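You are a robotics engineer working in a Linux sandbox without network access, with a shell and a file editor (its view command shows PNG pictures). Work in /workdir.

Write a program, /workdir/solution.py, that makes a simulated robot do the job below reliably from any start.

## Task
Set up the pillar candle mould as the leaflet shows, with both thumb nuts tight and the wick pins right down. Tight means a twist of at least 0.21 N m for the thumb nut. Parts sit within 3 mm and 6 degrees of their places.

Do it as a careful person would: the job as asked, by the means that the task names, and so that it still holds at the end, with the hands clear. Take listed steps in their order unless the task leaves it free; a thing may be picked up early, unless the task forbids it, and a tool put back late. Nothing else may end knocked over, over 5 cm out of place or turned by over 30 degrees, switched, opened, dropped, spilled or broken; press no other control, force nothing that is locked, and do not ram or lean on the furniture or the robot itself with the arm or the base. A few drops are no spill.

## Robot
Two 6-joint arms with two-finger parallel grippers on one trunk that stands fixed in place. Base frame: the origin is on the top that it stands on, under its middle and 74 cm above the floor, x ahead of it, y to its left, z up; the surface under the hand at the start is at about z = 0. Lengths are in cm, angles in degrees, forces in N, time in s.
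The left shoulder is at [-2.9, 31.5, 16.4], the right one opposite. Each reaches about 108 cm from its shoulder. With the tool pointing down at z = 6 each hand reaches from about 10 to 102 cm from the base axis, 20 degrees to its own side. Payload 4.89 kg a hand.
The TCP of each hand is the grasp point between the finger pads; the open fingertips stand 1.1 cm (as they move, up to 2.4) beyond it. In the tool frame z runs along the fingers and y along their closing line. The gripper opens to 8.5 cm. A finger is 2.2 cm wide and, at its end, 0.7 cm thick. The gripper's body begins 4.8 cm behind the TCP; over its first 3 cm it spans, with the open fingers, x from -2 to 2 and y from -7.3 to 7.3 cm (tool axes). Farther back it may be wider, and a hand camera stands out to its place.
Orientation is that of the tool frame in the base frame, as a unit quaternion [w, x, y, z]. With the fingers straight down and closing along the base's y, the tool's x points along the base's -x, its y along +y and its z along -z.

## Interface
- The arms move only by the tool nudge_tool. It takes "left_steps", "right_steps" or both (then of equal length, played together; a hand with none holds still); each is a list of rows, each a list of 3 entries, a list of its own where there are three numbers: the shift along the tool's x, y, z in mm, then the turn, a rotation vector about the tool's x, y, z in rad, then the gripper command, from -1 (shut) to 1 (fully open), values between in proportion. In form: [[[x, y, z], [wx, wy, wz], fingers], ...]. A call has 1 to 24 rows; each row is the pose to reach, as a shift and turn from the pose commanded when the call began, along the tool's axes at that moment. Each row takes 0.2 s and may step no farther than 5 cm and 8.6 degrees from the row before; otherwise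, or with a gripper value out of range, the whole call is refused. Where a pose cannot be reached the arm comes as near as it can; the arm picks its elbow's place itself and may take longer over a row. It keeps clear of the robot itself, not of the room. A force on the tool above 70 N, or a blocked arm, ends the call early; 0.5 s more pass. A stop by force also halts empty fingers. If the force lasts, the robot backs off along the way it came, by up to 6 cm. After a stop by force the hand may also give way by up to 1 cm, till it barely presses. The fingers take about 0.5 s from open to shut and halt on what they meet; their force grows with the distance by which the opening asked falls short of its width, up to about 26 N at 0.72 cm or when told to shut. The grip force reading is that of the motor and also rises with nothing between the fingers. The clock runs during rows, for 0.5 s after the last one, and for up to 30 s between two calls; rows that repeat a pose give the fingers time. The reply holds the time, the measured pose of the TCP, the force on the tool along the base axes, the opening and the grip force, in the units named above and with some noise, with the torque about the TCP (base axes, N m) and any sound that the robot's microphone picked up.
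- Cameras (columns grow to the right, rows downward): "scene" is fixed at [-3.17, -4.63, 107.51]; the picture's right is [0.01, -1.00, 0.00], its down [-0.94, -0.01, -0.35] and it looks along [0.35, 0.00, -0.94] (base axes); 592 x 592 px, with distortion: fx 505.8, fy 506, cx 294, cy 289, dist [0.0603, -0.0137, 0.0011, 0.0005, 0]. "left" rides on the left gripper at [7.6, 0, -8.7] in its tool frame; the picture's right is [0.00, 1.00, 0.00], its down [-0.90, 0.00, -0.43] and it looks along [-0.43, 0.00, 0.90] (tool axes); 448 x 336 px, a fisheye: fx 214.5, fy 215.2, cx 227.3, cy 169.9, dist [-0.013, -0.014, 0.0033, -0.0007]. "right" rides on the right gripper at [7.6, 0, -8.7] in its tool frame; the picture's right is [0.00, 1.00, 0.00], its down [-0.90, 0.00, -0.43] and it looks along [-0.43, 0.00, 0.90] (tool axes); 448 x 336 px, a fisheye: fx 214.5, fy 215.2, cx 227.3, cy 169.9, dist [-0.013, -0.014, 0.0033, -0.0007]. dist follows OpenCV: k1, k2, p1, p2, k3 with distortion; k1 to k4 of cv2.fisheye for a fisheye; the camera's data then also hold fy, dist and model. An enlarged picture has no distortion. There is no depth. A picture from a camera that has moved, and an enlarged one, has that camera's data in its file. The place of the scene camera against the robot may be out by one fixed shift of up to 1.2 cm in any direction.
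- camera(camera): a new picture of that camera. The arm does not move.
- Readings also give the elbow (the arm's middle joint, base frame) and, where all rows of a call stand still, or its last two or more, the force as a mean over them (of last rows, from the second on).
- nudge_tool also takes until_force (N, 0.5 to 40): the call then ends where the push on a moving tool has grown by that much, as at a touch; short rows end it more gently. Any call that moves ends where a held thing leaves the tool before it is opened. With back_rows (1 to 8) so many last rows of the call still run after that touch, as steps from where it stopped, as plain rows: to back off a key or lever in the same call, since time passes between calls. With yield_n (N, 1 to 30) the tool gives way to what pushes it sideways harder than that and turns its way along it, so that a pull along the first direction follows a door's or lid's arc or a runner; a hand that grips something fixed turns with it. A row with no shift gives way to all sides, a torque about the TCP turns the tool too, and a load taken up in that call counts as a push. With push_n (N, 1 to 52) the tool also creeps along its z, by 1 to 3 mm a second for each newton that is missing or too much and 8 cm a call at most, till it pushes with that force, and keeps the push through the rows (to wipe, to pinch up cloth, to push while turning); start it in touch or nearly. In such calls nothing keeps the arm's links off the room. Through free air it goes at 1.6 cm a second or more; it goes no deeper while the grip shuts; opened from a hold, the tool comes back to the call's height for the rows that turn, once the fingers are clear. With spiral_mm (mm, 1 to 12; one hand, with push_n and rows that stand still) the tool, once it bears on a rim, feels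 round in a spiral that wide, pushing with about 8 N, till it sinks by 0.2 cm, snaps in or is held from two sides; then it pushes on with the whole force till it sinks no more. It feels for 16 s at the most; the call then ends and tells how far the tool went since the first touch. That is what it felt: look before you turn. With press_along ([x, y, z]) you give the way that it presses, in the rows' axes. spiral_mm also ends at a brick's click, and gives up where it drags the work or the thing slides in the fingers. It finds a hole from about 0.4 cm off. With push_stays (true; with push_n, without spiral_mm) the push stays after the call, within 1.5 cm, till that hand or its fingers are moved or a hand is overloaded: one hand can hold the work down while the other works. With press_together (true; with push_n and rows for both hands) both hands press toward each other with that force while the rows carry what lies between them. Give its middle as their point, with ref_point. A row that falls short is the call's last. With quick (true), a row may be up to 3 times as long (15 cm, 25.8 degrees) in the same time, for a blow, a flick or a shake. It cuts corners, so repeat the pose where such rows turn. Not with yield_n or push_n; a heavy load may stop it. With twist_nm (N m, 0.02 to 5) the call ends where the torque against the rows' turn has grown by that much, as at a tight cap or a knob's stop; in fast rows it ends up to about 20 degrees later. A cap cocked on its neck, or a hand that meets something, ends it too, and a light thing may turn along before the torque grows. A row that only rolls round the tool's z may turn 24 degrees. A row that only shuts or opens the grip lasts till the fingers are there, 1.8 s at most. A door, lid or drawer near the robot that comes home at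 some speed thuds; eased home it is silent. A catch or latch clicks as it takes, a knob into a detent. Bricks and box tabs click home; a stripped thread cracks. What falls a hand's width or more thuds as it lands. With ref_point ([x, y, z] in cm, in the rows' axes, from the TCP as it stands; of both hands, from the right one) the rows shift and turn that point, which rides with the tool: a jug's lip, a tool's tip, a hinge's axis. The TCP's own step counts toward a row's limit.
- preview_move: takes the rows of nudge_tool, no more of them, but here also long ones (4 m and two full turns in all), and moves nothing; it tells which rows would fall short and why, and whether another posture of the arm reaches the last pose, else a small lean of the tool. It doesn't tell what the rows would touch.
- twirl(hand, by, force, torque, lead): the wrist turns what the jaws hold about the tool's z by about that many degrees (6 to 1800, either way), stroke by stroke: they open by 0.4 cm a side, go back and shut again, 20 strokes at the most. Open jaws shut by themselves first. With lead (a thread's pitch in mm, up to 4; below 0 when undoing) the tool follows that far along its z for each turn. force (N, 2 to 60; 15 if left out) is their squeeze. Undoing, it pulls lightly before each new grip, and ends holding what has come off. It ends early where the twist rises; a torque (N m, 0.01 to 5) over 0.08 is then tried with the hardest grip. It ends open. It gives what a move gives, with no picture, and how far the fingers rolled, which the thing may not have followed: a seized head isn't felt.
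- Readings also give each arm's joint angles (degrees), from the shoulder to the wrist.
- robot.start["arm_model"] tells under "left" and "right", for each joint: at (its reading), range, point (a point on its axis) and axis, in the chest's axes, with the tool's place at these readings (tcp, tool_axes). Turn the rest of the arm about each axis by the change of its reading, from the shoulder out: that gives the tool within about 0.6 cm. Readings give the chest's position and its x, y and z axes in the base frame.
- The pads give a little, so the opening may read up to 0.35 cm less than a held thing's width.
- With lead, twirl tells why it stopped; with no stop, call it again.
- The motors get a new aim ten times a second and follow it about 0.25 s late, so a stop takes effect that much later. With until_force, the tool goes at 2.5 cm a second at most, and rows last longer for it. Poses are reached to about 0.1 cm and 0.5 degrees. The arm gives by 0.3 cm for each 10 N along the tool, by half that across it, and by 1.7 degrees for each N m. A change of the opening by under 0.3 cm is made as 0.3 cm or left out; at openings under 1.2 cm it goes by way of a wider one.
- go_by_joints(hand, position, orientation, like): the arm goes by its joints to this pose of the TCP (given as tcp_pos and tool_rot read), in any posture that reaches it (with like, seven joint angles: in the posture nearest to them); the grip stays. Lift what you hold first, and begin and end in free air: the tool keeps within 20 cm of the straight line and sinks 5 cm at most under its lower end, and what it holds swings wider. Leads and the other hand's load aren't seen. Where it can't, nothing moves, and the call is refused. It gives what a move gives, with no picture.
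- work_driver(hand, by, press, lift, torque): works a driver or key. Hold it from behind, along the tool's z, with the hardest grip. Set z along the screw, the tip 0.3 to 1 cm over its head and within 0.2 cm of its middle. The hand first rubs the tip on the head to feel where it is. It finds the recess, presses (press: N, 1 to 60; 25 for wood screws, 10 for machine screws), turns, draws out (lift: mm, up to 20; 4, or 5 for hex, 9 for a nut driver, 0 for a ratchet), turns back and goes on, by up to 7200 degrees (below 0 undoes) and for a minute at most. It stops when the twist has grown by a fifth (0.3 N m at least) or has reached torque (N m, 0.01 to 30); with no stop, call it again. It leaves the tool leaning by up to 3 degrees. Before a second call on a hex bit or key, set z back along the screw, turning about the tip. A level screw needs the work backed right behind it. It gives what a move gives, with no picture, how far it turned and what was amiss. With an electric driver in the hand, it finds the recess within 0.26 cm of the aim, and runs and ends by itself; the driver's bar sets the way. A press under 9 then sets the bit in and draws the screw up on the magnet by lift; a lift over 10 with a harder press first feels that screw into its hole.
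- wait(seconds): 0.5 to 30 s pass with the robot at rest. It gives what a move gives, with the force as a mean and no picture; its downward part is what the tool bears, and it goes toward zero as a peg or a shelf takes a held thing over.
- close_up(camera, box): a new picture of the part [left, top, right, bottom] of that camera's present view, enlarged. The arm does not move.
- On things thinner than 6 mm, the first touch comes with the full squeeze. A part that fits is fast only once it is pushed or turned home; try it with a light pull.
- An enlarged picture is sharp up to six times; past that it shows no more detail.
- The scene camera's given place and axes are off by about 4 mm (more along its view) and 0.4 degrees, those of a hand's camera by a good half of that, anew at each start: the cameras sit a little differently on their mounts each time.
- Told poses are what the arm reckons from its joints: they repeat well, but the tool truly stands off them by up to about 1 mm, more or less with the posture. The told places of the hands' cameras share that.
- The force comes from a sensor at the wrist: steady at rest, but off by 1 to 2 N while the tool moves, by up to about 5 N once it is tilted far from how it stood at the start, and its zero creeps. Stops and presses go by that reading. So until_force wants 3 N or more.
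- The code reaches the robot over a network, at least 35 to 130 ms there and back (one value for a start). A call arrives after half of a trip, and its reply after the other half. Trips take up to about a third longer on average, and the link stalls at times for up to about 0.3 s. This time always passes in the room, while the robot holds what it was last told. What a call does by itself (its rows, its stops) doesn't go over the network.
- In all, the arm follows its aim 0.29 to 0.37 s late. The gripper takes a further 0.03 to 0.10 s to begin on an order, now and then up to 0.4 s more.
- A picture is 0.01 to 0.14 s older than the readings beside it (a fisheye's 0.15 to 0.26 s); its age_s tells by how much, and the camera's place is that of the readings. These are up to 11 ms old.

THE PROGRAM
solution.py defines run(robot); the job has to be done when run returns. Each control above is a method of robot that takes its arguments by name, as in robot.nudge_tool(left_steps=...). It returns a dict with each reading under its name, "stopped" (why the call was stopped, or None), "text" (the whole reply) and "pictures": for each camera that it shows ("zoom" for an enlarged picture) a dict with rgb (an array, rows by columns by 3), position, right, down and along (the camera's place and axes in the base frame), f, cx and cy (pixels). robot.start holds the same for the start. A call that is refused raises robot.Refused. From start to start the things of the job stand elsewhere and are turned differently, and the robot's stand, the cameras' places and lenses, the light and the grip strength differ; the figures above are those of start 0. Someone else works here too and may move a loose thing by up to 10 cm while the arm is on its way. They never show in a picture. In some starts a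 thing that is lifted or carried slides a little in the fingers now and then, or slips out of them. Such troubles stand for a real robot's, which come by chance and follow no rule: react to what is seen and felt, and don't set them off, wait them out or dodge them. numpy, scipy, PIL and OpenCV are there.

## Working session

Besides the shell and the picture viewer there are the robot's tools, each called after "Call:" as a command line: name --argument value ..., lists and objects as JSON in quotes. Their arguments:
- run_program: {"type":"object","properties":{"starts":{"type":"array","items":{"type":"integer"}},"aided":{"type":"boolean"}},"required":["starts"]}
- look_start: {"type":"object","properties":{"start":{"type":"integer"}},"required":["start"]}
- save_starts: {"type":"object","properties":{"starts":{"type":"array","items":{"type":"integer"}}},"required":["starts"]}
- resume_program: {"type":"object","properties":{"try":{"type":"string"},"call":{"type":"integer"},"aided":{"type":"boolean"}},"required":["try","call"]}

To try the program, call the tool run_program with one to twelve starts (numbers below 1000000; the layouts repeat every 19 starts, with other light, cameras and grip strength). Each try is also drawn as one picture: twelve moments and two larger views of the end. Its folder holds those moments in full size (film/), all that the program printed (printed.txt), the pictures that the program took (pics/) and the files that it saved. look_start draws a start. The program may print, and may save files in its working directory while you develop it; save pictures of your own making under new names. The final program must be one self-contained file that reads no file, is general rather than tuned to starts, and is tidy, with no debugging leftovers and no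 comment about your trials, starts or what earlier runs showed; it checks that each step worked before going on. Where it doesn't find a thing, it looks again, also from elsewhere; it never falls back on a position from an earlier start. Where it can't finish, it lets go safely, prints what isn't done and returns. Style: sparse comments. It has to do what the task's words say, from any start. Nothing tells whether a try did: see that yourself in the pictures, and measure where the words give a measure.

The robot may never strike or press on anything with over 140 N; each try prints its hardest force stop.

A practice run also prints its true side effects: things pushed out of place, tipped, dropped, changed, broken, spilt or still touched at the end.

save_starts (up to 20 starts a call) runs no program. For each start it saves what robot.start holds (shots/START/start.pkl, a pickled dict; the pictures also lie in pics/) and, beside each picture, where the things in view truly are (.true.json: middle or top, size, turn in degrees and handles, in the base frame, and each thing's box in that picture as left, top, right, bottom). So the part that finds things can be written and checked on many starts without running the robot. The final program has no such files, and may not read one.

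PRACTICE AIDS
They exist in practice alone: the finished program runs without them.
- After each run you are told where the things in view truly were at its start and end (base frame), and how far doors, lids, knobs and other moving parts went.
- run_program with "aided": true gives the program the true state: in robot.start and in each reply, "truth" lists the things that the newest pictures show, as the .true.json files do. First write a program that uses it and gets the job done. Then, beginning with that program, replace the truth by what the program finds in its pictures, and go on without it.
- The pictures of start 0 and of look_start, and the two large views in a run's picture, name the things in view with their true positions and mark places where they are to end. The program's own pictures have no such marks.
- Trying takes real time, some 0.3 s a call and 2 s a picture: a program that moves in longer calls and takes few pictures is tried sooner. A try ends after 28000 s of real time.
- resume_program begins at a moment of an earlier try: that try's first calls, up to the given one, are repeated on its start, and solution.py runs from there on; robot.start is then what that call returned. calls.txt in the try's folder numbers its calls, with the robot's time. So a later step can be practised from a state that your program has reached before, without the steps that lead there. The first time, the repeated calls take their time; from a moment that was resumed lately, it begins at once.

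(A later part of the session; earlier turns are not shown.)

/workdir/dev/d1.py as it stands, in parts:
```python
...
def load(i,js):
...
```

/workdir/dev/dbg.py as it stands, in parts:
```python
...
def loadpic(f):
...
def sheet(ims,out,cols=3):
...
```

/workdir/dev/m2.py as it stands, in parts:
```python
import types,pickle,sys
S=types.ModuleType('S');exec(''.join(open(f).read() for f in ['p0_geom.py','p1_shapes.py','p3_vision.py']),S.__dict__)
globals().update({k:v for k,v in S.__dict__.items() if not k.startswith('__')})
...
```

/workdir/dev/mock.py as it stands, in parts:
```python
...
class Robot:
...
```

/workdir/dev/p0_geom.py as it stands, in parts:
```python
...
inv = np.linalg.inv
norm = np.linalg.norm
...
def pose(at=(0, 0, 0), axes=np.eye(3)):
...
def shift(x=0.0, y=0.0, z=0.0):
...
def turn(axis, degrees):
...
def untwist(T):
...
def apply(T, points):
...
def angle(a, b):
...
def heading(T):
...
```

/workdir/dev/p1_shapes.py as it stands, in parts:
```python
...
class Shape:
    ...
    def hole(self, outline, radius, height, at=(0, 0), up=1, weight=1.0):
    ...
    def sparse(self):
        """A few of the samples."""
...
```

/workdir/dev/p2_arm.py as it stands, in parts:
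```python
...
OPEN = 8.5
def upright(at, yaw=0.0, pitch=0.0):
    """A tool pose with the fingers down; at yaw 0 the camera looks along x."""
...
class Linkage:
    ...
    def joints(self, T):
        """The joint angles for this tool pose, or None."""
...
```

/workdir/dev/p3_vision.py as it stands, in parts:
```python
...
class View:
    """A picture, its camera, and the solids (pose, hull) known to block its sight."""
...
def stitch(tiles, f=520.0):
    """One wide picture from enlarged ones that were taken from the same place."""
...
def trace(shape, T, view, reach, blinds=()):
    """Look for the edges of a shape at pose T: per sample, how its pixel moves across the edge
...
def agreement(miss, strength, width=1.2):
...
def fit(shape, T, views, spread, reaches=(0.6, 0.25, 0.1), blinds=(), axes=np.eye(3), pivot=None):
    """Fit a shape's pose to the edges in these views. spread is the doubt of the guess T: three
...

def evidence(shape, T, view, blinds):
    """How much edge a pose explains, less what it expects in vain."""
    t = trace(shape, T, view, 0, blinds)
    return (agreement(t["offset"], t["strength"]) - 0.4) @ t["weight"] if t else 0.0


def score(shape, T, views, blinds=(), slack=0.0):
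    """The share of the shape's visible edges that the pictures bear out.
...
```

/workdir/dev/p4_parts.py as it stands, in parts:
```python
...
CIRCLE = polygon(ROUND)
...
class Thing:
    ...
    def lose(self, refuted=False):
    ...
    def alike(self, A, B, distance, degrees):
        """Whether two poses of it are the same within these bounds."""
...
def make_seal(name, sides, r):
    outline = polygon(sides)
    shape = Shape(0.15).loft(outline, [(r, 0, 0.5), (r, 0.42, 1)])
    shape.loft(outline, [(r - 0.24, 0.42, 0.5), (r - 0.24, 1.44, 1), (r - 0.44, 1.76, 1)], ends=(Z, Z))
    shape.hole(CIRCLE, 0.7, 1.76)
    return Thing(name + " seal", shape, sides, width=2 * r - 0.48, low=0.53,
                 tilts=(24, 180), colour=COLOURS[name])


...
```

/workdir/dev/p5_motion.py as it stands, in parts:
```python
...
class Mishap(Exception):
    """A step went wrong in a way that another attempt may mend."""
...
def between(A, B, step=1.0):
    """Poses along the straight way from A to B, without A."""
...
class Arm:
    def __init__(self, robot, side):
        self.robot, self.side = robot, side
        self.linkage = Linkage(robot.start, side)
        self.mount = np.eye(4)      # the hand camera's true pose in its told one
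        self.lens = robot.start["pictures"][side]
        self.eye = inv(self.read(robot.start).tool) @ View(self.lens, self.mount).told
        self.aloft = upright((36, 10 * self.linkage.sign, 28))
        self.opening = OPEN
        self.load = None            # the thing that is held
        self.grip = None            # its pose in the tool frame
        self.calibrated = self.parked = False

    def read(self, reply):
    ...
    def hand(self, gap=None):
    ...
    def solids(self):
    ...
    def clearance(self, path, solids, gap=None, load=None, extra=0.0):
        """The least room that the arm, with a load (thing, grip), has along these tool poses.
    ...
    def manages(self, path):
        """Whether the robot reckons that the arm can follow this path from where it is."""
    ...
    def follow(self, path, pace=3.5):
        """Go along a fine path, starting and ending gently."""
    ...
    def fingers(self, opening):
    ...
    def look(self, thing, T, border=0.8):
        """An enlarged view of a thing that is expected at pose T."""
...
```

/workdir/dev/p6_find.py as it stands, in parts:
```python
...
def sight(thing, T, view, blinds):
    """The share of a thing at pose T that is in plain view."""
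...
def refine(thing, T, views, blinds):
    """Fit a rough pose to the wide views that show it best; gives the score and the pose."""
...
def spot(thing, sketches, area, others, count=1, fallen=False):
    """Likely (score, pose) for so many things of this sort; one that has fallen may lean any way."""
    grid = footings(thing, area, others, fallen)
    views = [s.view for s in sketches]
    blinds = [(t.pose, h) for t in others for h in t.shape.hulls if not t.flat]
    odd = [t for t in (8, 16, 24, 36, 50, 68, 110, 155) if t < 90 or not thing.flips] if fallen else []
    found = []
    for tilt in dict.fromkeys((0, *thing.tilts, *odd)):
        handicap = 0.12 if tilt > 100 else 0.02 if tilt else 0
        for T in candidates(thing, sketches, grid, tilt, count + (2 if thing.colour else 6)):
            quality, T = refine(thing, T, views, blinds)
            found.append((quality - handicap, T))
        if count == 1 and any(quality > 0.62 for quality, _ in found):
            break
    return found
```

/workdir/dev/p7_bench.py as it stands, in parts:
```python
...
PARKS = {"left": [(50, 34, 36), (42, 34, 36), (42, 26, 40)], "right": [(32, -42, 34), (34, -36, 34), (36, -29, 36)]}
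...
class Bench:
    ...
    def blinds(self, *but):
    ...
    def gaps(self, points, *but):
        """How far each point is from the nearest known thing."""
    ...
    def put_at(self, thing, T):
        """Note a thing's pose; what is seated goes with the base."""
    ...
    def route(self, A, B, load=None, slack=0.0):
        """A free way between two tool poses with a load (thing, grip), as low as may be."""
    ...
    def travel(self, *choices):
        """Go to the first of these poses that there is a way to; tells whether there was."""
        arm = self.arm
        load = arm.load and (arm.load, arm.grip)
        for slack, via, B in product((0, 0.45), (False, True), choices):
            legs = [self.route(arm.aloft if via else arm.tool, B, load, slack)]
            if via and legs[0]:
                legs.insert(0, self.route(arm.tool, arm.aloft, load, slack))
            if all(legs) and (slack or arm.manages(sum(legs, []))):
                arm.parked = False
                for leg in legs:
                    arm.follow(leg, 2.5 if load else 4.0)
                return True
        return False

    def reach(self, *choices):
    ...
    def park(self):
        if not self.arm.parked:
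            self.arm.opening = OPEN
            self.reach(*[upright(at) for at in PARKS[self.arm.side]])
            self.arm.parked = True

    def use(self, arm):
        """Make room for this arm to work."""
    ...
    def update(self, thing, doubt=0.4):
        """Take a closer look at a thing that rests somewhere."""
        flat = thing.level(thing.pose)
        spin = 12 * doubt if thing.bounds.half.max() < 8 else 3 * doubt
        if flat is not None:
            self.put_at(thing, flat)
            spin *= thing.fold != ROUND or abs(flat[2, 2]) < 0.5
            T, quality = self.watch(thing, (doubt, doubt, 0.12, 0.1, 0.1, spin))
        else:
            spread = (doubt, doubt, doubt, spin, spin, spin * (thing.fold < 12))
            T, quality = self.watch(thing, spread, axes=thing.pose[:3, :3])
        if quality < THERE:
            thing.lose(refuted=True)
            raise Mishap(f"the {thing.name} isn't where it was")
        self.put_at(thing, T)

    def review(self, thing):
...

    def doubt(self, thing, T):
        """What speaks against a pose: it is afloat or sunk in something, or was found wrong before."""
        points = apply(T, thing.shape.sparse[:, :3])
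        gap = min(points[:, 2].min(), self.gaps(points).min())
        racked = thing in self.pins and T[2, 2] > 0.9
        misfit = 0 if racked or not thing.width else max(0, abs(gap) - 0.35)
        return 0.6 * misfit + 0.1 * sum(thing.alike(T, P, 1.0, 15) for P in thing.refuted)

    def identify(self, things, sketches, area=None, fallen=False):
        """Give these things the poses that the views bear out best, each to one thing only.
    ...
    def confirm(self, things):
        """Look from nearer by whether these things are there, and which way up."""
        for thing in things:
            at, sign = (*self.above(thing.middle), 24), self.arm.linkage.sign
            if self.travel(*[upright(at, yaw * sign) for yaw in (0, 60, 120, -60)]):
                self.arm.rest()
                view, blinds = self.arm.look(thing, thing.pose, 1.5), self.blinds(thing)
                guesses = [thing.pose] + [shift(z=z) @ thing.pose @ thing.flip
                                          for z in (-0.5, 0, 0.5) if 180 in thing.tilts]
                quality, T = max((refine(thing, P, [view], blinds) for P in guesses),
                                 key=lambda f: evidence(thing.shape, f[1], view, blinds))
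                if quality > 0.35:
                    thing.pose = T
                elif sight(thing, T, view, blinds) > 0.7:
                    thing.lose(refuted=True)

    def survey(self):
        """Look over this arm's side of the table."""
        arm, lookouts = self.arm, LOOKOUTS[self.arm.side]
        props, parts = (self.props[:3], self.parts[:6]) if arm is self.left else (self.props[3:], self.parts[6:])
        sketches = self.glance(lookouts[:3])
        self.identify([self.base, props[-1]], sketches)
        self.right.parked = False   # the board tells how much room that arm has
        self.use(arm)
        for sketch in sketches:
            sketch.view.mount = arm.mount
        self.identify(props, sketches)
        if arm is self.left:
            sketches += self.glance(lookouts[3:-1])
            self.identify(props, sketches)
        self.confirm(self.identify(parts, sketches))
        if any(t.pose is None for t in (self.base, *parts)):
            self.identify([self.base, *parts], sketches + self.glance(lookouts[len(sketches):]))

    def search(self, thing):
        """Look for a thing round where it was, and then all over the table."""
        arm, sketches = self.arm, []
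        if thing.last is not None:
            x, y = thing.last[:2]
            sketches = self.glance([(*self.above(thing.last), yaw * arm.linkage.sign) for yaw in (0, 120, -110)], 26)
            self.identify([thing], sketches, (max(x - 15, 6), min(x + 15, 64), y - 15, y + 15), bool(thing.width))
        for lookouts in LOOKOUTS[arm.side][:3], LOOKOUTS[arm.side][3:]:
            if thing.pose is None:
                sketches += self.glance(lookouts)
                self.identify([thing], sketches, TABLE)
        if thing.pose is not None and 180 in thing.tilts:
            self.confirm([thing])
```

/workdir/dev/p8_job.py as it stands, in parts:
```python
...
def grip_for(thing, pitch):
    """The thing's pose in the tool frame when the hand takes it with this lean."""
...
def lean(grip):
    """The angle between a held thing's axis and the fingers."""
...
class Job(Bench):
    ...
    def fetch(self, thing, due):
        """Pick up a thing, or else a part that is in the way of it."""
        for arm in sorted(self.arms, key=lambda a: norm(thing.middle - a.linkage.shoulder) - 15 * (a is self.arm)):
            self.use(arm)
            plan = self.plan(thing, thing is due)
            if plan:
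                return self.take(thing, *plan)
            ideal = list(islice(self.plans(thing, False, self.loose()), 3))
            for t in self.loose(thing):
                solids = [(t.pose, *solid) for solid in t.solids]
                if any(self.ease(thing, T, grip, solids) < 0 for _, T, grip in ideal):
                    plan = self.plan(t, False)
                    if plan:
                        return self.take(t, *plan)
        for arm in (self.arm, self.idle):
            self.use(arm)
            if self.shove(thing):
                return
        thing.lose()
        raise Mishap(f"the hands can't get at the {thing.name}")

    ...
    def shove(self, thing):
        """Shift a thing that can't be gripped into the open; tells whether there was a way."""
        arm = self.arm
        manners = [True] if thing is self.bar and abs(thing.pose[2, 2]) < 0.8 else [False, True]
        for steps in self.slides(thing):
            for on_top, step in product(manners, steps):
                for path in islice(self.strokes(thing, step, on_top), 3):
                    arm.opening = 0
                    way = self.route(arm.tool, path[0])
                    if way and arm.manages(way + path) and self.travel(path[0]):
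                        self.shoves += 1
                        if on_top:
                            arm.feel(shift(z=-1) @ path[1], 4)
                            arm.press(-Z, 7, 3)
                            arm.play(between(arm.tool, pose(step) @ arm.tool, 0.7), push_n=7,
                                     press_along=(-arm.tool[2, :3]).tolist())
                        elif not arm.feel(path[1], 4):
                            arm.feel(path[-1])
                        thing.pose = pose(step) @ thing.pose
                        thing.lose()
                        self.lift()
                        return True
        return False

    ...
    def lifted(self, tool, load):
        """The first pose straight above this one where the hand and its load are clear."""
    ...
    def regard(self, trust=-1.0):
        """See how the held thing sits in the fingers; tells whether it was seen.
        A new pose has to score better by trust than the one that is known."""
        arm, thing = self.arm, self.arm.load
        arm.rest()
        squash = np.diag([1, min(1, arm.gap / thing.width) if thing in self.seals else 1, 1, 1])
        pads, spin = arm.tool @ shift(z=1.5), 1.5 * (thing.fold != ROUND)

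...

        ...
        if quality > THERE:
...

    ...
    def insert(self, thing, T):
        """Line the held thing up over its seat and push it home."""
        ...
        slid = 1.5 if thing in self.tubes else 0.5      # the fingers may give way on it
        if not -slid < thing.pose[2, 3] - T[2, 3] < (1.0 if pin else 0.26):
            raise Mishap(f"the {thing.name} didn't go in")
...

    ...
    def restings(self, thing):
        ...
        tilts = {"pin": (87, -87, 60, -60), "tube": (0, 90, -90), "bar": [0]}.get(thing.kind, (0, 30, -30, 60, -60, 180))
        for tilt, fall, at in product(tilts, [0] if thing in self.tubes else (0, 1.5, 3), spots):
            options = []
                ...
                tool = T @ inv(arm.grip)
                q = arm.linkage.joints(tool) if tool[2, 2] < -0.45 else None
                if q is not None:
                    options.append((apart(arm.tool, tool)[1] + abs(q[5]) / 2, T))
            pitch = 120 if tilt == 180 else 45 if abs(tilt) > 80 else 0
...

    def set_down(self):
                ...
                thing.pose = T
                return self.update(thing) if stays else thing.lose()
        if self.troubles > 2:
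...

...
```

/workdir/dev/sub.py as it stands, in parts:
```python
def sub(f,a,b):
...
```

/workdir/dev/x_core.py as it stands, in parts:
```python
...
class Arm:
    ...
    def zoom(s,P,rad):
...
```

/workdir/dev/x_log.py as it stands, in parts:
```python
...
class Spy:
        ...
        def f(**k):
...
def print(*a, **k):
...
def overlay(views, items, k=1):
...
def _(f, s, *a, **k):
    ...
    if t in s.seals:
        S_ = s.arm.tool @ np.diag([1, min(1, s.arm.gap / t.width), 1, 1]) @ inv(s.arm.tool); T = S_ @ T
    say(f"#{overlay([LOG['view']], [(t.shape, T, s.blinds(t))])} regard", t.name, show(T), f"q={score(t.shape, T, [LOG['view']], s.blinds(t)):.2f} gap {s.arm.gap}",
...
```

```bash
cd /workdir; sed -n 80,90p runs/018_start75/calls.txt | cut -c1-150; ls runs/018_start75/pics | sed -n 100,130p | tr '\n' ' '; cat dev/dbg.py
```

```text
80 68.6 s close_up
81 68.7 s close_up
82 81.4 s preview_move
83 83.1 s nudge_tool
84 84.3 s wait
85 84.4 s close_up
86 84.6 s preview_move
87 86.5 s nudge_tool
88 87.6 s wait
89 87.6 s close_up
90 87.9 s preview_move
087_zoom.png 088_zoom.json 088_zoom.png 089_zoom.json 089_zoom.png 090_zoom.json 090_zoom.png 091_zoom.json 091_zoom.png 096_zoom.json 096_zoom.png 1000_zoom.json 1000_zoom.png 1001_zoom.json 1001_zoom.png 1002_zoom.json 1002_zoom.png 1003_zoom.json 1003_zoom.png 1004_zoom.json 1004_zoom.png 1005_zoom.json 1005_zoom.png 1009_zoom.json 1009_zoom.png 1018_zoom.json 1018_zoom.png 1019_zoom.json 1019_zoom.png 101_zoom.json 101_zoom.png import cv2,numpy as np,json,glob
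from PIL import Image
def loadpic(f):
    d=json.load(open(f[:-4]+'.json'));d['rgb']=np.array(Image.open(f).convert('RGB'));return d
def overlay(S,view,items,k=2,R=1.5):
    im=cv2.resize(view.rgb,None,fx=k,fy=k,interpolation=cv2.INTER_CUBIC)
    for shape,T in items:
        t=S.trace(shape,T,view,0)
        if not t: continue
        a=S.agreement(t['offset'],t['strength'])
        for p,s in zip(t['uv'],a):
            cv2.circle(im,(int(((p[0]+.5)*k-.5)*16),int(((p[1]+.5)*k-.5)*16)),int(16*R),(0,255,0) if s>.4 else (255,0,0),-1,cv2.LINE_AA,4)
    return im
def sheet(ims,out,cols=3):
    h=max(i.shape[0] for i in ims);w=max(i.shape[1] for i in ims);rows=(len(ims)+cols-1)//cols
    W=np.zeros((h*rows,w*cols,3),np.uint8)
    for j,im in enumerate(ims): W[j//cols*h:j//cols*h+im.shape[0],j%cols*w:j%cols*w+im.shape[1]]=im
    Image.fromarray(W).save(out)
```

```bash
cd /workdir; head -100 runs/018_start75/calls.txt | awk '{print $1,$4}' | grep -v preview | awk '{n++; if($2=="close_up") printf "%s:%d ",$1,n}'; echo; ls runs/018_start75/pics | grep json | awk -F_ '$1<100{printf "%s ",$1}'; du -sh runs/018_start75; df -h /workdir | tail -1
```

```text
6:4 7:5 8:6 9:7 10:8 11:9 12:10 13:11 14:12 18:15 19:16 20:17 21:18 22:19 23:20 24:21 25:22 26:23 30:26 31:27 32:28 33:29 34:30 35:31 36:32 37:33 38:34 44:38 45:39 49:42 50:43 55:47 56:48 61:52 62:53 63:54 64:55 65:56 66:57 67:58 68:59 69:60 73:63 74:64 75:65 76:66 77:67 78:68 79:69 80:70 81:71 85:74 89:77 93:80 94:81 95:82 96:83 97:84 98:85 99:86 100:87 
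000 000 000 006 007 009 010 011 012 013 014 015 020 021 022 023 024 025 026 027 028 033 034 035 036 037 038 039 040 041 049 050 055 056 062 063 070 071 072 073 074 075 076 077 078 083 084 085 086 087 088 089 090 091 096 241M	runs/018_start75
/dev/vda        252G  6.8G   75G   9% /
```

```bash
cd /workdir/dev; cat > off.py <<'EOF'
# offline helpers: job_at(run, call), view_at(job, run, call, side)
from mock import *
import os
def calls(run): return [(int(l.split()[0]),l.split()[3]) for l in open(f'/workdir/runs/{run}/calls.txt') if l[0].isdigit()]
def job_at(run,call):
    n=int(run.split('start')[1]);r=Robot(n%19);j=r.job=Job(r);r.P={}
    fs=sorted((int(f.split('state')[1][:-4]),f) for f in glob.glob(f'/workdir/runs/{run}/state*.pkl'))
    s=pickle.load(open([f for k,f in fs if k<=call][-1],'rb'))
    for t,(T,seat,last) in zip((j.base,*j.parts,*j.props),s['things']): t.pose,t.seat,t.last=T,seat,last
    for a,(m,c,p) in zip(j.arms,pickle.load(open(fs[-1][1],'rb'))['mounts']): a.mount,a.calibrated=m,c
    for a in j.arms:
        a.tool=upright(PARKS[a.side][0]);a.q=a.linkage.joints(a.tool);a.parked=True
    return j
def view_at(j,run,call,side,gap=8.5):
    C=calls(run);zs=[k for k,n in C if n=='close_up'];fs=sorted(glob.glob(f'/workdir/runs/{run}/pics/*zoom.png'),key=lambda f:int(os.path.basename(f).split('_')[0]))
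    assert len(zs)==len(fs),(len(zs),len(fs));i=max(i for i,k in enumerate(zs) if k<=call);a=i
    while a and zs[a-1]==zs[a]-1:a-=1
    Z_=[loadpic(f) for f in fs[a:i+1]];Z_=[dict(z,cx=z['cx']-.5,cy=z['cy']-.5) for z in Z_]
    arm=j.left if side=='left' else j.right;j.arm=arm
    v=View(stitch(Z_) if len(Z_)>1 else Z_[0],arm.mount);arm.tool=v.told@inv(arm.eye);arm.gap=gap
    v.blinds=[(arm.tool,h) for h in arm.hand(gap)[:-2]];return v
def show(T): return f"({T[0,3]:.2f},{T[1,3]:.2f},{T[2,3]:.2f}) y{heading(T):.0f} t{angle(T[:3,2],Z):.1f}"
EOF
cat > /tmp/t.py <<'EOF'
import sys; sys.path.insert(0,'/workdir/dev')
from off import *
run='018_start75';j=job_at(run,101);t=j.tubes[2];T0=pose((44.66,37.49,1.38))@turn(Z,23);ims=[]
for c in (85,89):
    v=view_at(j,run,c,'left');q,T=refine(t,T0,[v],j.blinds(t));print(c,q,show(T),sight(t,T,v,j.blinds(t)),j.arm.tool[:3,3],fit(t.shape,T0,[v],(.5,.5,.2,1,1,5),blinds=j.blinds(t))[1]);ims.append(overlay(S,v,[(t.distant,T)],1))
sheet(ims,'/tmp/a.png',2)
EOF
python3 /tmp/t.py
```

```text
85 0.0 (44.66,37.49,1.38) y23 t0.0 0.0 [39.25 24.82 24.02] 0.0
89 0.33720860082922954 (44.85,37.44,0.78) y22 t0.0 0.875 [44.58 37.62 24.  ] 0.7413098895180696
```

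View /tmp/a.png

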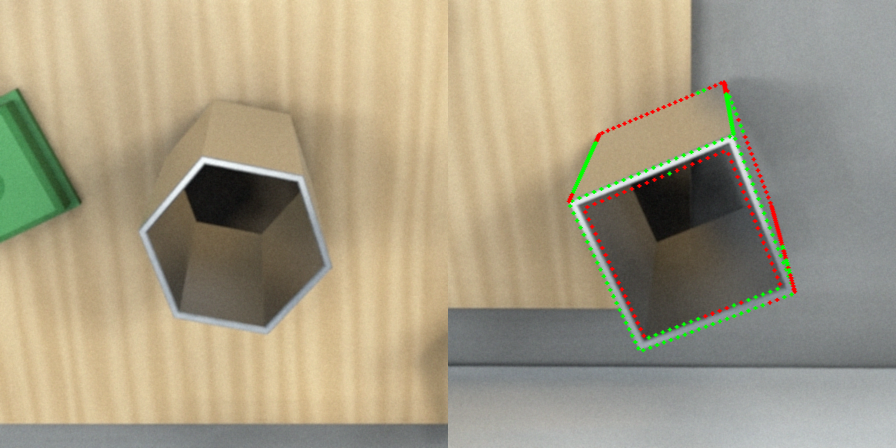

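```bash
cd /workdir; python3 dev/lg.py '018_start88' 330 545 -a | cut -c1-190 | grep -v 'watch mould' | uniq -f2 | tail -22; python3 dev/lg.py '018_start84' 600 2000 | cut -c1-170 | grep -v "until_force\|push_n" | head -40
```

```text
[492 486s] #110 identified cpu 0 []
[492 486s] identify square tube MISSING
[492 486s] #111 identified cpu 0 []
[492 486s] !! placing the square tube: no free way for the right arm
[494 489s] identify square tube MISSING
[494 489s] #112 identified cpu 0 []
[494 489s] identify square tube MISSING
[494 489s] #113 identified cpu 0 []
[494 489s] identify square tube MISSING
[494 489s] #114 identified cpu 0 []
[494 489s] !! placing the square tube: no free way for the right arm
[496 492s] identify square tube MISSING
[496 492s] #115 identified cpu 0 []
[496 492s] identify square tube MISSING
[496 492s] #116 identified cpu 0 []
[496 492s] identify square tube MISSING
[496 492s] #117 identified cpu 0 []
[496 492s] !! placing the square tube: no free way for the right arm
[496 492s] == drawing back real 956 cpu 114
[496 492s] !! drawing back: no free way for the right arm
[542 546s] !! Not done: placing the square tube, placing the clamp bar, placing the thumb nut, setting the round tube's wick pin, setting the hexagonal tube's wick pin, setting the square tu
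[542 546s] END real 1011 cpu 121
##### 018_start84
[653 567s] !! sound ['heard: thud']
[653 567s] !! FORCED DROP thumb nut (19.00,-11.65,17.00) y26 t0.5
[654 569s] !! placing the thumb nut: the thumb nut is not in the hand
[694 592s] identify thumb nut (23.78,-19.06,-0.51) y18 t0.0 q=0.75 err [0.08 -0.06 -0.51] tt180
[706 648s] !! SHOVE left thumb nut True [23.77 -19.04 0.14] [22.24 -17.75 0.14]
[730 660s] identify thumb nut (22.60,-18.07,-0.54) y15 t0.0 q=0.70 err [-0. -0.07 -0.54] tt180
[742 714s] !! SHOVE left thumb nut True [22.62 -18.06 0.17] [20.74 -17.38 0.17]
[766 725s] identify thumb nut (20.47,-17.26,-0.55) y10 t0.0 q=0.69 err [-0.03 -0.06 -0.55] tt180
[779 784s] !! SHOVE left thumb nut True [20.51 -17.26 0.21] [18.98 -15.98 0.21]
[804 801s] identify thumb nut (19.82,-15.82,-0.28) y21 t0.0 q=0.65 err [-0.08 -0.12 -0.28] tt180
[816 857s] !! SHOVE left thumb nut True [19.83 -15.8 0.24] [18.3 -17.09 0.24]
[846 885s] !! SHOVE left thumb nut False [18.1 -16.58 0.23] None
[852 926s] !! SHOVE right thumb nut True [18.1 -16.58 0.23] [20.1 -16.58 0.23]
[889 947s] identify thumb nut (20.14,-16.42,-0.47) y-0 t0.0 q=0.72 err [0.04 -0.02 -0.47] tt180
[901 1004s] !! SHOVE left thumb nut True [20.19 -16.4 0.11] [18.31 -17.09 0.11]
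[925 1019s] identify thumb nut (18.41,-16.95,-0.49) y-1 t0.0 q=0.68 err [0.01 -0.15 -0.49] tt180
[931 1032s] !! SHOVE left thumb nut False [18.43 -16.91 0.12] None
[938 1079s] !! SHOVE right thumb nut True [18.43 -16.91 0.12] [16.55 -17.59 0.12]
[976 1105s] identify thumb nut (16.55,-17.45,-0.31) y20 t0.0 q=0.71 err [0.05 -0.05 -0.31] tt180
[982 1118s] !! SHOVE left thumb nut False [16.65 -17.48 -0.18] None
[991 1159s] !! SHOVE right thumb nut True [16.65 -17.48 -0.18] [18.94 -15.55 -0.18]
[1028 1180s] identify thumb nut (18.41,-16.05,-0.31) y14 t0.0 q=0.70 err [0.01 -0.05 -0.31] tt180
[1034 1192s] !! SHOVE left thumb nut False [18.81 -16.06 -0.92] None
[1034 1192s] !! SHOVE right thumb nut False [18.81 -16.06 -0.92] None
[1034 1192s] !! placing the thumb nut: the hands can't get at the thumb nut
[1073 1246s] identify thumb nut (18.41,-16.05,-0.31) y15 t0.0 q=0.70 err [0.01 -0.05 -0.31] tt180
[1085 1301s] !! SHOVE left thumb nut True [18.47 -16.02 -0.06] [16.59 -15.33 -0.06]
[1109 1314s] identify thumb nut (17.00,-15.64,-0.54) y15 t0.0 q=0.71 err [-0. -0.14 -0.54] tt180
[1115 1328s] !! SHOVE left thumb nut False [17.03 -15.61 0.26] None
[1121 1369s] !! SHOVE right thumb nut True [17.03 -15.61 0.26] [17.38 -17.58 0.26]
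[1158 1391s] identify thumb nut (17.81,-17.36,-0.28) y-2 t0.0 q=0.71 err [0.01 -0.06 -0.28] tt180
[1164 1403s] !! SHOVE left thumb nut False [17.89 -17.37 -0.05] None
[1170 1445s] !! SHOVE right thumb nut True [17.89 -17.37 -0.05] [21.64 -16. -0.05]
[1207 1466s] identify thumb nut (21.62,-16.05,-0.47) y19 t0.0 q=0.71 err [0.02 -0.05 -0.47] tt180
[1219 1521s] !! SHOVE left thumb nut True [21.67 -16.06 0.15] [16.97 -14.35 0.15]
[1243 1533s] identify thumb nut (17.63,-14.57,-0.29) y19 t0.0 q=0.68 err [-0.07 -0.07 -0.29] tt180
[1256 1591s] !! SHOVE left thumb nut True [17.67 -14.58 0.27] [18.01 -16.54 0.27]
[1280 1606s] identify thumb nut (18.46,-16.34,-0.46) y2 t0.0 q=0.71 err [-0.04 -0.14 -0.46] tt180
[1292 1662s] !! SHOVE left thumb nut True [18.49 -16.34 0.19] [16.61 -15.66 0.19]
```

```bash
cd /workdir; python3 dev/lg.py '018_start88' 330 460 -a | cut -c1-190 | grep -v 'watch mould\|identified\|MISSING' | uniq -f2 | tail -12; python3 dev/lg.py '018_start73' 780 2000 -a | cut -c1-180 | grep -v "watch mould\|identified" | head -50
```

```text
[420 390s] INSERT hexagonal tube (35.36,1.50,1.67) y-26 t0.0
[423 391s] #44 regard hexagonal tube (35.14,1.53,4.89) y-26 t0.7 q=0.71 gap 4.6 dg [-0.07 -0.06 -0. -0.41 0.21 -0.18] err [-0.12 0.05 -0.06] tt0
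[431 394s] #46 regard hexagonal tube (35.40,1.51,3.34) y-26 t0.2 q=0.68 gap 4.6 dg [0.02 0.01 -0. 0.03 0.06 0.19] err [-0.1 0. -0.01] tt0
[437 398s] {'until_force': 6} -> row 9 (left hand): touch | [35.35, 1.45, 9.27] [0.7, 1.0, 1.4] 4.6
[438 400s] {'push_n': 15} -> | [35.38, 1.44, 9.25] [-1.2, 3.7, 13.7] 4.6
[442 405s] #48 watch hexagonal tube (35.38,1.44,1.65) y-26 t0.1 q=0.69 mv [0.08 0.11] err [-0.02 -0.05 -0.1] tt0
[442 405s] == placing the square tube real 854 cpu 95
[449 423s] {'until_force': 4} -> row 13 (right hand): the force on the tool changed by as much as was asked; the | [47.08, 48.85, 7.02] [-1.3, -0.1, 1.3] 0.0
[450 424s] {'push_n': 7} -> | [47.08, 48.84, 7.0] [-2.0, -1.0, 6.6] 0.0
[451 427s] {'push_n': 7} -> | [42.68, 52.75, 7.02] [-0.3, -2.5, 8.4] 0.0
[452 428s] !! SHOVE right square tube True [47.53 49.08 1.97] [43.01 53.03 1.97]
[452 428s] !! placing the square tube: no free way for the right arm
##### 018_start73
[783 734s] INSERT hexagonal tube (25.27,1.96,1.76) y-57 t0.1
[788 735s] #74 regard hexagonal tube (25.25,1.93,5.15) y-57 t0.4 q=0.77 gap 4.61 dg [0.03 -0. 0.09 0.45 -0.22 -0.14] err [-0.08 0.11 0.] tt0
[798 738s] #76 regard hexagonal tube (25.29,1.98,3.39) y-57 t0.5 q=0.77 gap 4.61 dg [0.02 0.01 -0.01 0.02 -0.11 -0.13] err [-0.05 0.09 0.04] tt0
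[806 743s] {'until_force': 6} -> row 9 (left hand): touch | [25.25, 2.01, 9.23] [-0.5, -0.1, 1.0] 4.61
[807 745s] {'push_n': 15} -> | [25.25, 1.96, 9.21] [-2.4, 1.3, 13.8] 4.61
[811 750s] #78 watch hexagonal tube (25.25,1.89,1.66) y-57 t0.2 q=0.71 mv [0.14 0.32] err [-0.06 -0.02 -0.09] tt0
[811 750s] == placing the square tube real 1424 cpu 126
[812 750s] TAKE left square tube (27.89,26.06,1.42) y5 t0.0 lean 0
[816 755s] #79 watch square tube (27.87,26.07,1.33) y5 t0.0 q=0.74 mv [0.07 0.04] err [-0.03 0.07 -0.12] tt0
[829 759s] #80 watch square tube (27.87,26.07,1.34) y5 t0.0 q=0.73 mv [0.06 0.06] err [-0.03 0.07 -0.11] tt0
[833 765s] #81 watch square tube (27.84,26.06,1.39) y5 t0.1 q=0.75 mv [0.03 0.28] err [-0.06 0.06 -0.06] tt0
[838 773s] INSERT square tube (31.80,2.29,1.78) y3 t0.2
[841 774s] #82 regard square tube (31.82,2.31,4.99) y3 t0.3 q=0.72 gap 4.39 dg [0.02 -0.01 0.01 -0.07 -0.48 -0.21] err [0. -0. 0.04] tt0
[849 777s] #84 regard square tube (31.89,2.27,3.33) y3 t0.1 q=0.73 gap 4.39 dg [0.04 0.03 -0.05 0.43 0.31 0.18] err [-0.01 0.06 -0.02] tt0
[855 782s] {'until_force': 6} -> row 9 (left hand): touch | [31.76, 2.34, 9.38] [-0.3, 0.8, 0.8] 4.39
[856 784s] {'push_n': 15} -> | [31.77, 2.33, 9.36] [-2.5, 3.0, 13.8] 4.39
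[860 789s] #86 watch square tube (31.79,2.32,1.72) y3 t0.0 q=0.66 mv [0.05 0.1] err [-0.01 0.02 -0.03] tt0
[860 789s] == placing the clamp bar real 1482 cpu 128
[863 792s] TAKE right clamp bar (30.90,-14.56,2.62) y0 t0.0 lean 0
[868 797s] #87 watch clamp bar (30.90,-14.52,2.64) y0 t0.0 q=0.79 mv [0.06 0.02] err [0.1 -0.02 0.04] tt0
[882 802s] #88 watch clamp bar (30.90,-14.53,2.67) y0 t0.1 q=0.79 mv [0.07 0.05] err [0.1 -0.03 0.07] tt0
[887 808s] #89 watch clamp bar (30.89,-14.52,2.67) y0 t0.1 q=0.82 mv [0.07 0.07] err [0.09 -0.02 0.07] tt0
[892 816s] INSERT clamp bar (25.21,1.95,10.19) y3 t0.1
[895 817s] #90 regard clamp bar (25.21,1.92,14.36) y2 t0.4 q=0.77 gap 2.02 dg [-0.05 -0.03 -0.04 -0.04 0.44 -0.16] err [0.11 0.02 0.06] tt1
[903 820s] #92 regard clamp bar (25.38,1.88,12.77) y3 t0.2 q=0.77 gap 2.02 dg [0.01 0.01 0.03 -0.02 -0.1 0.09] err [0.08 -0.02 0.07] tt0
[909 825s] {'until_force': 6} -> row 12 (right hand): the force on the tool changed by as much as was asked; the | [25.4, 1.92, 12.81] [0.1, -0.9, 0.6] 2.02
[910 827s] {'push_n': 8} -> | [25.38, 1.93, 12.81] [-1.2, -2.4, 8.0] 2.02
[915 832s] #94 watch clamp bar (25.37,1.89,10.25) y3 t0.3 q=0.72 mv [0.05 0.36] err [0.06 -0.01 0.05] tt0
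[915 832s] == placing the thumb nut real 1561 cpu 131
[916 832s] TAKE right thumb nut (22.19,-26.41,1.32) y86 t0.0 lean 10
[920 838s] #95 watch thumb nut (22.18,-26.32,1.42) y84 t0.0 q=0.83 mv [0.1 1.98] err [0.08 -0.02 0.02] tt0
[933 843s] #96 watch thumb nut (22.18,-26.30,1.38) y84 t0.0 q=0.84 mv [0.03 0.11] err [0.08 0. -0.02] tt0
[937 849s] #97 watch thumb nut (22.17,-26.30,1.37) y84 t0.0 q=0.79 mv [0.03 0.15] err [0.07 -0. -0.03] tt0
[943 860s] !! sound ['heard: thud']
[943 860s] {} -> | {'heard': 'thud'} [37.01, 2.58, 17.38] [0.0, 0.0, -0.2] 3.64
[943 860s] !! FORCED DROP thumb nut (36.92,2.52,14.41) y33 t0.1
[944 861s] !! placing the thumb nut: the thumb nut is not in the hand
[951 868s] #98 watch thumb nut (36.84,2.12,11.54) y-178 t1.3 q=0.07 mv [0.39 1.6] err [2.33 10.8 11.54] tt180
[988 889s] identify thumb nut (34.68,-8.82,-0.47) y21 t0.0 q=0.72 err [0.18 -0.12 -0.47] tt180
[993 897s] TAKE right thumb nut (34.58,-8.75,-0.15) y81 t0.0 lean 0
[997 902s] #100 watch thumb nut (34.63,-8.78,-0.39) y80 t0.0 q=0.73 mv [0.4 0.23] err [0.13 -0.08 -0.39] tt180
[1010 908s] #101 watch thumb nut (34.61,-8.76,-0.47) y81 t0.0 q=0.72 mv [0.47 0.22] err [0.11 -0.06 -0.47] tt180
[1014 913s] #102 watch thumb nut (34.60,-8.73,-0.50) y81 t0.1 q=0.76 mv [0.04 0.13] err [0.1 -0.03 -0.5] tt180
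[1019 921s] INSERT thumb nut (36.93,2.49,11.61) y33 t0.0
[1021 922s] #103 regard thumb nut (37.02,2.59,14.34) y33 t1.3 q=0.65 gap 2.74 dg [0.13 -0.05 -0.09 -0.99 -0.56 -0.21] err [0.11 -0. -0.56] tt179
[1028 926s] #105 regard thumb nut (36.89,2.40,12.77) y33 t0.4 q=0.62 gap 2.74 dg [-0.05 -0.02 0.04 -0.27 0.03 -0.11] err [0.09 0. -0.43] tt180
[1035 931s] {'push_n': 8} -> | [36.91, 2.41, 13.28] [-1.0, -1.2, 7.1] 2.74
[1035 931s] !! placing the thumb nut: the thumb nut didn't go in
[1039 938s] INSERT thumb nut (36.88,2.43,11.67) y93 t0.0
```

```bash
cd /workdir; python3 dev/lg.py '018_start74' 760 960 -a | cut -c1-180 | grep -v "watch mould\|identified" | sed -n '/FORCED DROP wick/,$p' | head -60
```

```text
(no output)
```

```bash
cd /workdir; python3 dev/lg.py '018_start74' 0 2000 -a | cut -c1-180 | grep -v "watch mould\|identified" | sed -n '/FORCED DROP wick/,/hexagonal tube.s/p' | head -64
```

```text
[706 606s] !! FORCED DROP wick pin (40.84,-30.38,16.18) y0 t0.3
[707 608s] !! setting the round tube's wick pin: the wick pin is not in the hand
[747 631s] identify wick pin (35.68,-11.12,0.06) y12 t86.6 q=0.64 err [0.03 0.01 -0.11] tt87
[748 631s] TAKE right wick pin (35.68,-11.12,0.06) y-78 t86.6 lean 45
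[753 643s] #83 watch wick pin (35.84,-11.11,-0.03) y-78 t87.3 q=0.72 mv [0.18 0.85] err [0.14 0.01 -0.27] tt87
[766 648s] #84 watch wick pin (35.76,-11.10,-0.02) y-78 t87.1 q=0.68 mv [0.08 0.27] err [0.07 0.02 -0.23] tt87
[771 654s] #85 watch wick pin (35.78,-11.15,0.03) y-78 t87.0 q=0.70 mv [0.07 0.08] err [0.09 -0.03 -0.17] tt87
[778 672s] INSERT wick pin (35.67,-2.41,2.58) y100 t0.0
[781 673s] #86 regard wick pin (35.68,-2.24,13.01) y100 t0.9 q=0.77 gap 1.36 dg [0.14 -0.09 -0.07 -0.21 1.05 -0.21] err [-0.05 0.35 0.01] tt0
[785 673s] #88 watch clamp bar (29.17,-3.56,10.23) y11 t0.0 q=0.69 mv [0.06 0.1] err [0.07 0.04 0.03] tt0
[789 676s] #89 regard wick pin (35.77,-2.85,11.32) y101 t3.1 q=0.83 gap 1.36 dg [-0.47 0.01 -0.03 0.04 2.65 0.06] err [0.03 0.15 0.01] tt1
[793 676s] #91 watch clamp bar (29.18,-3.54,10.21) y11 t0.2 q=0.65 mv [0.06 0.14] err [0.08 0.05 0.01] tt0
[797 679s] #92 regard wick pin (35.65,-2.35,11.42) y100 t0.3 q=0.73 gap 1.36 dg [0. -0. 0. -0. -0. 0.] err [0.03 0.13 0.02] tt4
[802 679s] #94 watch clamp bar (29.19,-3.56,10.21) y11 t0.2 q=0.71 mv [0.06 0.2] err [0.09 0.03 0.01] tt0
[805 689s] {'until_force': 4} -> row 8 (right hand): the force on the tool changed by as much as was asked; the | [36.02, -4.57, 14.99] [-3.4, -2.1, -1.9] 1.36
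[805 689s] !! setting the round tube's wick pin: the wick pin didn't go in
[809 694s] INSERT wick pin (35.74,-2.34,2.55) y101 t0.0
[812 695s] #95 regard wick pin (35.70,-2.08,13.08) y101 t1.1 q=0.81 gap 1.36 dg [0.29 0.05 0.02 0.15 -1.31 0.16] err [0.02 0.42 -0.02] tt3
[816 695s] #97 watch clamp bar (29.17,-3.49,10.22) y11 t0.2 q=0.67 mv [0.09 0.21] err [0.07 0.01 0.02] tt0
[820 698s] #98 regard wick pin (35.59,-2.24,11.44) y100 t0.7 q=0.73 gap 1.36 dg [0. 0. 0. -0. 0. -0.] err [0.03 0.41 0.04] tt2
[825 698s] #100 watch clamp bar (29.17,-3.53,10.22) y11 t0.1 q=0.68 mv [0.08 0.09] err [0.06 -0.03 0.02] tt0
[828 707s] {'until_force': 4} -> row 5 (right hand): the force on the tool changed by as much as was asked; the | [36.06, -4.57, 15.48] [-3.7, -2.4, -2.1] 1.36
[828 707s] !! setting the round tube's wick pin: the wick pin didn't go in
[832 712s] INSERT wick pin (35.73,-2.37,2.57) y100 t0.0
[835 713s] #101 regard wick pin (35.69,-1.98,13.01) y101 t1.4 q=0.79 gap 1.36 dg [0.4 -0.01 -0.01 0.08 -1.55 0.09] err [-0.07 0.49 0.] tt3
[839 713s] #103 watch clamp bar (29.24,-3.48,10.21) y11 t0.1 q=0.65 mv [0.06 0.12] err [0.04 0.02 0.01] tt0
[843 716s] #104 regard wick pin (35.84,-2.78,11.30) y101 t2.0 q=0.84 gap 1.36 dg [-0.53 0.01 -0.02 0.08 2.16 0.07] err [0.01 0.21 -0.] tt2
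[847 716s] #106 watch clamp bar (29.22,-3.50,10.21) y11 t0.1 q=0.69 mv [0.06 0.13] err [0.02 0. 0.01] tt0
[851 719s] #107 regard wick pin (35.80,-2.24,11.42) y101 t0.2 q=0.72 gap 1.36 dg [0. 0. -0. 0. 0. -0.] err [0.01 0.15 0.02] tt4
[855 719s] #109 watch clamp bar (29.23,-3.51,10.22) y11 t0.1 q=0.67 mv [0.05 0.2] err [0.03 -0.01 0.02] tt0
[857 722s] {'until_force': 4} -> row 4 (right hand): the force on the tool changed by as much as was asked; the | [36.2, -4.55, 21.96] [-3.1, -3.3, -1.0] 1.36
[857 722s] !! setting the round tube's wick pin: the wick pin didn't go in
[861 729s] INSERT wick pin (35.74,-2.35,2.56) y50 t0.0
[864 730s] #110 regard wick pin (36.11,-1.97,13.12) y50 t3.3 q=0.67 gap 1.36 dg [0.57 -0.01 0.06 -0.12 -3.3 -0.11] err [0.29 0.29 0.01] tt4
[868 730s] #112 watch clamp bar (29.22,-3.54,10.18) y11 t0.0 q=0.65 mv [0.09 0.06] err [0.02 -0.04 -0.02] tt0
[872 733s] #113 regard wick pin (35.80,-2.35,11.29) y51 t0.2 q=0.58 gap 1.36 dg [-0. -0. -0. 0. -0. -0.] err [0.29 0.26 -0.01] tt1
[876 733s] #115 watch clamp bar (29.22,-3.51,10.19) y11 t0.1 q=0.63 mv [0.1 0.16] err [0.02 -0.01 -0.01] tt0
[879 743s] {'until_force': 4} -> row 11 (right hand): the force on the tool changed by as much as was asked; the | [34.39, -4.02, 14.37] [-3.8, -4.0, 0.3] 1.36
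[883 748s] #116 watch wick pin (35.72,-2.25,2.81) y51 t1.9 q=0.16 mv [0.34 1.97] err [0.16 0.43 1.31] tt0
[883 748s] !! setting the round tube's wick pin: the wick pin isn't seated
[889 754s] #117 watch wick pin (35.61,-2.43,1.88) y11 t0.9 q=0.67 mv [0.62 0.92] err [-0.07 0.05 0.38] tt0
[898 757s] #119 watch clamp bar (29.14,-3.68,10.24) y10 t0.1 q=0.73 mv [0.12 0.12] err [0.04 0.02 0.04] tt0
[901 763s] {'until_force': 6.0} -> row 11 (right hand): the force on the tool changed by as much as was asked; the | [35.67, -2.47, 15.1] [-1.1, 0.3, 0.9] 0.0
[902 765s] {'push_n': 15} -> | [35.66, -2.43, 15.08] [-1.2, -2.3, 14.4] 0.0
[906 769s] #120 watch wick pin (35.60,-2.41,1.85) y0 t1.1 q=0.67 mv [0.37 0.98] err [-0.09 0.03 0.35] tt1
[906 769s] == setting the hexagonal tube's wick pin real 1526 cpu 105
```

```bash
cd /workdir/dev; cat > /tmp/e1.py <<'EOF'
import sys; sys.path.insert(0,'/workdir/dev')
from sub import sub
sub('p3_vision.py','''def evidence(shape, T, view, blinds):
    """How much edge a pose explains, less what it expects in vain."""
    t = trace(shape, T, view, 0, blinds)
    return (agreement(t["offset"], t["strength"]) - 0.4) @ t["weight"] if t else 0.0


''','')
sub('p4_parts.py','    shape.hole(CIRCLE, 0.7, 1.76)\n','    shape.hole(CIRCLE, 0.7, 1.76).hole(CIRCLE, 0.19, 0, up=-1, weight=4)\n')
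sub('p6_find.py','handicap = 0.12 if tilt > 100','handicap = 0.06 if tilt > 100')
f='p7_bench.py'
sub(f,'''    def doubt(self, thing, T):
        """What speaks against a pose: it is afloat or sunk in something, or was found wrong before."""
        points = apply(T, thing.shape.sparse[:, :3])
        gap = min(points[:, 2].min(), self.gaps(points).min())
        racked = thing in self.pins and T[2, 2] > 0.9
        misfit = 0 if racked or not thing.width else max(0, abs(gap) - 0.35)
        return 0.6 * misfit + 0.1 * sum(thing.alike(T, P, 1.0, 15) for P in thing.refuted)
''','''    def afloat(self, thing, T):
        """How far a thing at pose T is from resting on anything; below zero it is sunk in."""
        if thing in self.pins and T[2, 2] > 0.9:    # it stands in a hole
            return 0.0
        points = apply(T, thing.shape.sparse[:, :3])
        return min(points[:, 2].min(), self.gaps(points, thing).min() if thing.width else np.inf)

    def rested(self, thing, T):
        """T lowered or raised onto what is under it, if that is near."""
        P = shift(z=-np.clip(self.afloat(thing, T), -0.9, 0.9)) @ T
        return P if abs(self.afloat(thing, P)) < 0.1 else T

    def doubt(self, thing, T):
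        """What speaks against a pose: it rests on nothing, or was found wrong before."""
        misfit = max(0, abs(self.afloat(thing, T)) - 0.2) if thing.width else 0
        return 0.8 * misfit + 0.1 * sum(thing.alike(T, P, 1.0, 15) for P in thing.refuted)
''')
sub(f,'''                self.put_at(thing, T)
                if quality < 0.6''','''                self.put_at(thing, self.rested(thing, T))
                if quality < 0.6''')
sub(f,'''        """Look from nearer by whether these things are there, and which way up."""''','''        """Look from nearer by whether these things are there."""''')
sub(f,'''                view, blinds = self.arm.look(thing, thing.pose, 1.5), self.blinds(thing)
                guesses = [thing.pose] + [shift(z=z) @ thing.pose @ thing.flip
                                          for z in (-0.5, 0, 0.5) if 180 in thing.tilts]
                quality, T = max((refine(thing, P, [view], blinds) for P in guesses),
                                 key=lambda f: evidence(thing.shape, f[1], view, blinds))
                if quality > 0.35:
                    thing.pose = T
                elif sight(thing, T, view, blinds) > 0.7:
                    thing.lose(refuted=True)
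''','''                view, blinds = self.arm.look(thing, thing.pose, 1.5), self.blinds(thing)
                T, quality = fit(thing.shape, thing.pose, [view], (0.4, 0.4, 0.2, 2, 2, 5), blinds=blinds)
                if quality < 0.35 and sight(thing, T, view, blinds) > 0.7:
                    thing.lose(refuted=True)
''')
sub(f,'''        if thing.pose is not None and 180 in thing.tilts:
            self.confirm([thing])
''','')
sub(f,'''            sketch.view.mount = arm.mount
        self.identify(props, sketches)
''','''            sketch.view.mount = arm.mount
        props[-1].pose = None       # to be found again with the camera calibrated
        self.identify(props, sketches)
''')
sub(f,'''                arm.parked = False
                for leg in legs:''','''                arm.parked = False
                arm.trail += sum(legs, [])
                for leg in legs:''')
sub(f,'''        if not self.arm.parked:
            self.arm.opening = OPEN
            self.reach(*[upright(at) for at in PARKS[self.arm.side]])
            self.arm.parked = True
''','''        """Get the arm out of the way, if need be back along the way that it came."""
        arm = self.arm
        while not arm.parked:
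            if self.travel(*[upright(at) for at in PARKS[arm.side]]):
                arm.opening, arm.parked, arm.trail = OPEN, True, []
                return arm.fingers(OPEN)
            back, arm.trail = arm.trail[:-40:-1], arm.trail[:-39]
            back = back and between(arm.tool, back[0]) + back
            if not back or arm.clearance(back, self.solids()) < -0.9:
                raise Mishap(f"no free way for the {arm.side} arm")
            arm.follow(back, 2.0)
''')
sub('p5_motion.py','''        self.calibrated = self.parked = False
''','''        self.trail = []             # the way that it has come since it was parked
        self.calibrated = self.parked = False
''')
f='p8_job.py'
sub(f,'''        for arm in sorted(self.arms, key=lambda a: norm(thing.middle - a.linkage.shoulder) - 15 * (a is self.arm)):
            self.use(arm)''','''        arms = sorted(self.arms, key=lambda a: norm(thing.middle - a.linkage.shoulder) - 15 * (a is self.arm))
        for arm in arms:
            self.use(arm)''')
sub(f,"for arm in (self.arm, self.idle):","for arm in arms:")
sub(f,'''                    way = self.route(arm.tool, path[0])
                    if way and arm.manages(way + path) and self.travel(path[0]):''','''                    there = self.route(arm.tool, path[0])
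                    back = there and self.route(self.lifted(path[-1], None), arm.aloft)
                    if back and arm.manages(there + path) and self.travel(path[0]):''')
sub(f,'''        squash = np.diag([1, min(1, arm.gap / thing.width) if thing in self.seals else 1, 1, 1])
''','''        width = thing.width if lean(arm.grip) < 90 else 2 * thing.bounds.half[1]
        squash = np.diag([1, min(1, arm.gap / width) if thing in self.seals else 1, 1, 1])
''')
sub(f,"(1.0 if pin else 0.26)","(5.0 if pin else 0.26)")
sub(f,"q = arm.linkage.joints(tool) if tool[2, 2] < -0.45 else None\n                if q is not None:\n                    options.append((apart","q = arm.linkage.joints(tool) if tool[2, 2] < -0.45 + fall / 16 else None\n                if q is not None:\n                    options.append((apart")
sub(f,"else (0, 1.5, 3), spots)","else (0, 1.5, 3, 4.5), spots)")
sub(f,"self.update(thing) if stays else thing.lose()","self.update(thing) if stays and not self.misses else thing.lose()")
sub('x_log.py',"min(1, s.arm.gap / t.width)","min(1, s.arm.gap / (t.width if lean(s.arm.grip) < 90 else 2 * t.bounds.half[1]))")
EOF
python3 /tmp/e1.py; ./build.sh; cat > /tmp/t.py <<'EOF'
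import sys; sys.path.insert(0,'/workdir/dev')
from off import *
run='018_start83';j=job_at(run,253);t=j.seals[0];ims=[]
for c,p,gap in ((249,150,4.46),(292,120,4.46),(330,135,4.46),(413,120,4.49),(417,120,4.49)):
  v=view_at(j,run,c,'left',gap);arm=j.arm;pads=arm.tool@shift(z=1.5)
  for sx in (1,1.03,1.06):
    sq=np.diag([sx,gap/5,1,1]);best=None
    for pp in (p,-p):
        T0=arm.tool@grip_for(t,pp)
        if T0[2,2]>-.8:continue
        T,q=fit(t.shape,T0@sq,[v],(0.2,0.1,0.2,1.2,3,0),(.5,.25,.1),[],pads[:3,:3],pads[:3,3]);T2,q2=fit(t.shape,T0@sq,[v],(0.6,0.1,0.6,2,12,0),(1.2,.6,.25,.1),[],pads[:3,:3],pads[:3,3])
        print(c,pp,sx,f'{q:.2f}',untwist(inv(T0)@T@inv(sq))*[1,1,1,57,57,57],f'{q2:.2f}',untwist(inv(T0)@T2@inv(sq))*[1,1,1,57,57,57])
        if sx==1:ims.append(overlay(S,v,[(t.shape,T)],1))
sheet(ims,'/tmp/a.png',3)
EOF
python3 /tmp/t.py
```

```text
249 150 1 0.81 [-0.01  0.03  0.06 -1.18 -0.67  0.68] 0.82 [-0.01  0.03  0.05 -1.97 -0.47  1.15]
249 150 1.03 0.84 [-0.04  0.03  0.22 -0.32  1.94  0.18] 0.84 [-0.04  0.03  0.22 -0.53  1.99  0.3 ]
249 150 1.06 0.62 [-0.06  0.03  0.3   0.03  4.98 -0.02] 0.66 [-0.09  0.03  0.51  1.2   2.82 -0.63]
292 120 1 0.85 [ 0.14  0.03  0.17  0.24  0.52 -0.42] 0.85 [ 0.15  0.03  0.17  0.31  0.61 -0.54]
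292 120 1.03 0.75 [ 0.11  0.04  0.11  0.48 -1.98 -0.84] 0.75 [ 0.11  0.03  0.11  0.55 -2.05 -0.96]
292 120 1.06 0.73 [ 0.22  0.03  0.32  0.21 -2.69 -0.37] 0.72 [ 0.22  0.03  0.33  0.36 -2.68 -0.65]
330 135 1 0.87 [ 0.05  0.03  0.13  0.01  2.11 -0.01] 0.87 [ 0.05  0.03  0.14  0.01  2.32 -0.02]
330 135 1.03 0.81 [ 0.06  0.03  0.22  0.18 -1.4  -0.18] 0.81 [ 0.06  0.03  0.22  0.23 -1.45 -0.23]
330 135 1.06 0.63 [ 0.11  0.03  0.55 -0.07 -1.63  0.07] 0.58 [ 0.09  0.03  0.39  0.72 -3.89 -0.74]
413 120 1 0.87 [ 0.13  0.03  0.09 -0.74  0.73  1.29] 0.87 [ 0.13  0.03  0.1  -0.88  0.88  1.53]
413 120 1.03 0.75 [ 0.1   0.02  0.06 -0.94 -1.64  1.6 ] 0.76 [ 0.1   0.02  0.04 -1.26 -1.9   2.15]
413 120 1.06 0.77 [ 0.2   0.02  0.24 -0.79 -2.67  1.37] 0.76 [ 0.2   0.02  0.25 -0.98 -2.63  1.69]
417 120 1 0.81 [ 0.13  0.03  0.1  -0.85  0.74  1.47] 0.82 [ 0.13  0.03  0.1  -1.04  0.76  1.8 ]
417 120 1.03 0.75 [ 0.09  0.03  0.02 -0.68 -2.04  1.17] 0.76 [ 0.08  0.03  0.01 -0.99 -2.13  1.69]
417 120 1.06 0.73 [ 0.19  0.03  0.24 -0.73 -2.76  1.28] 0.72 [ 0.2   0.03  0.24 -0.93 -2.76  1.62]
```

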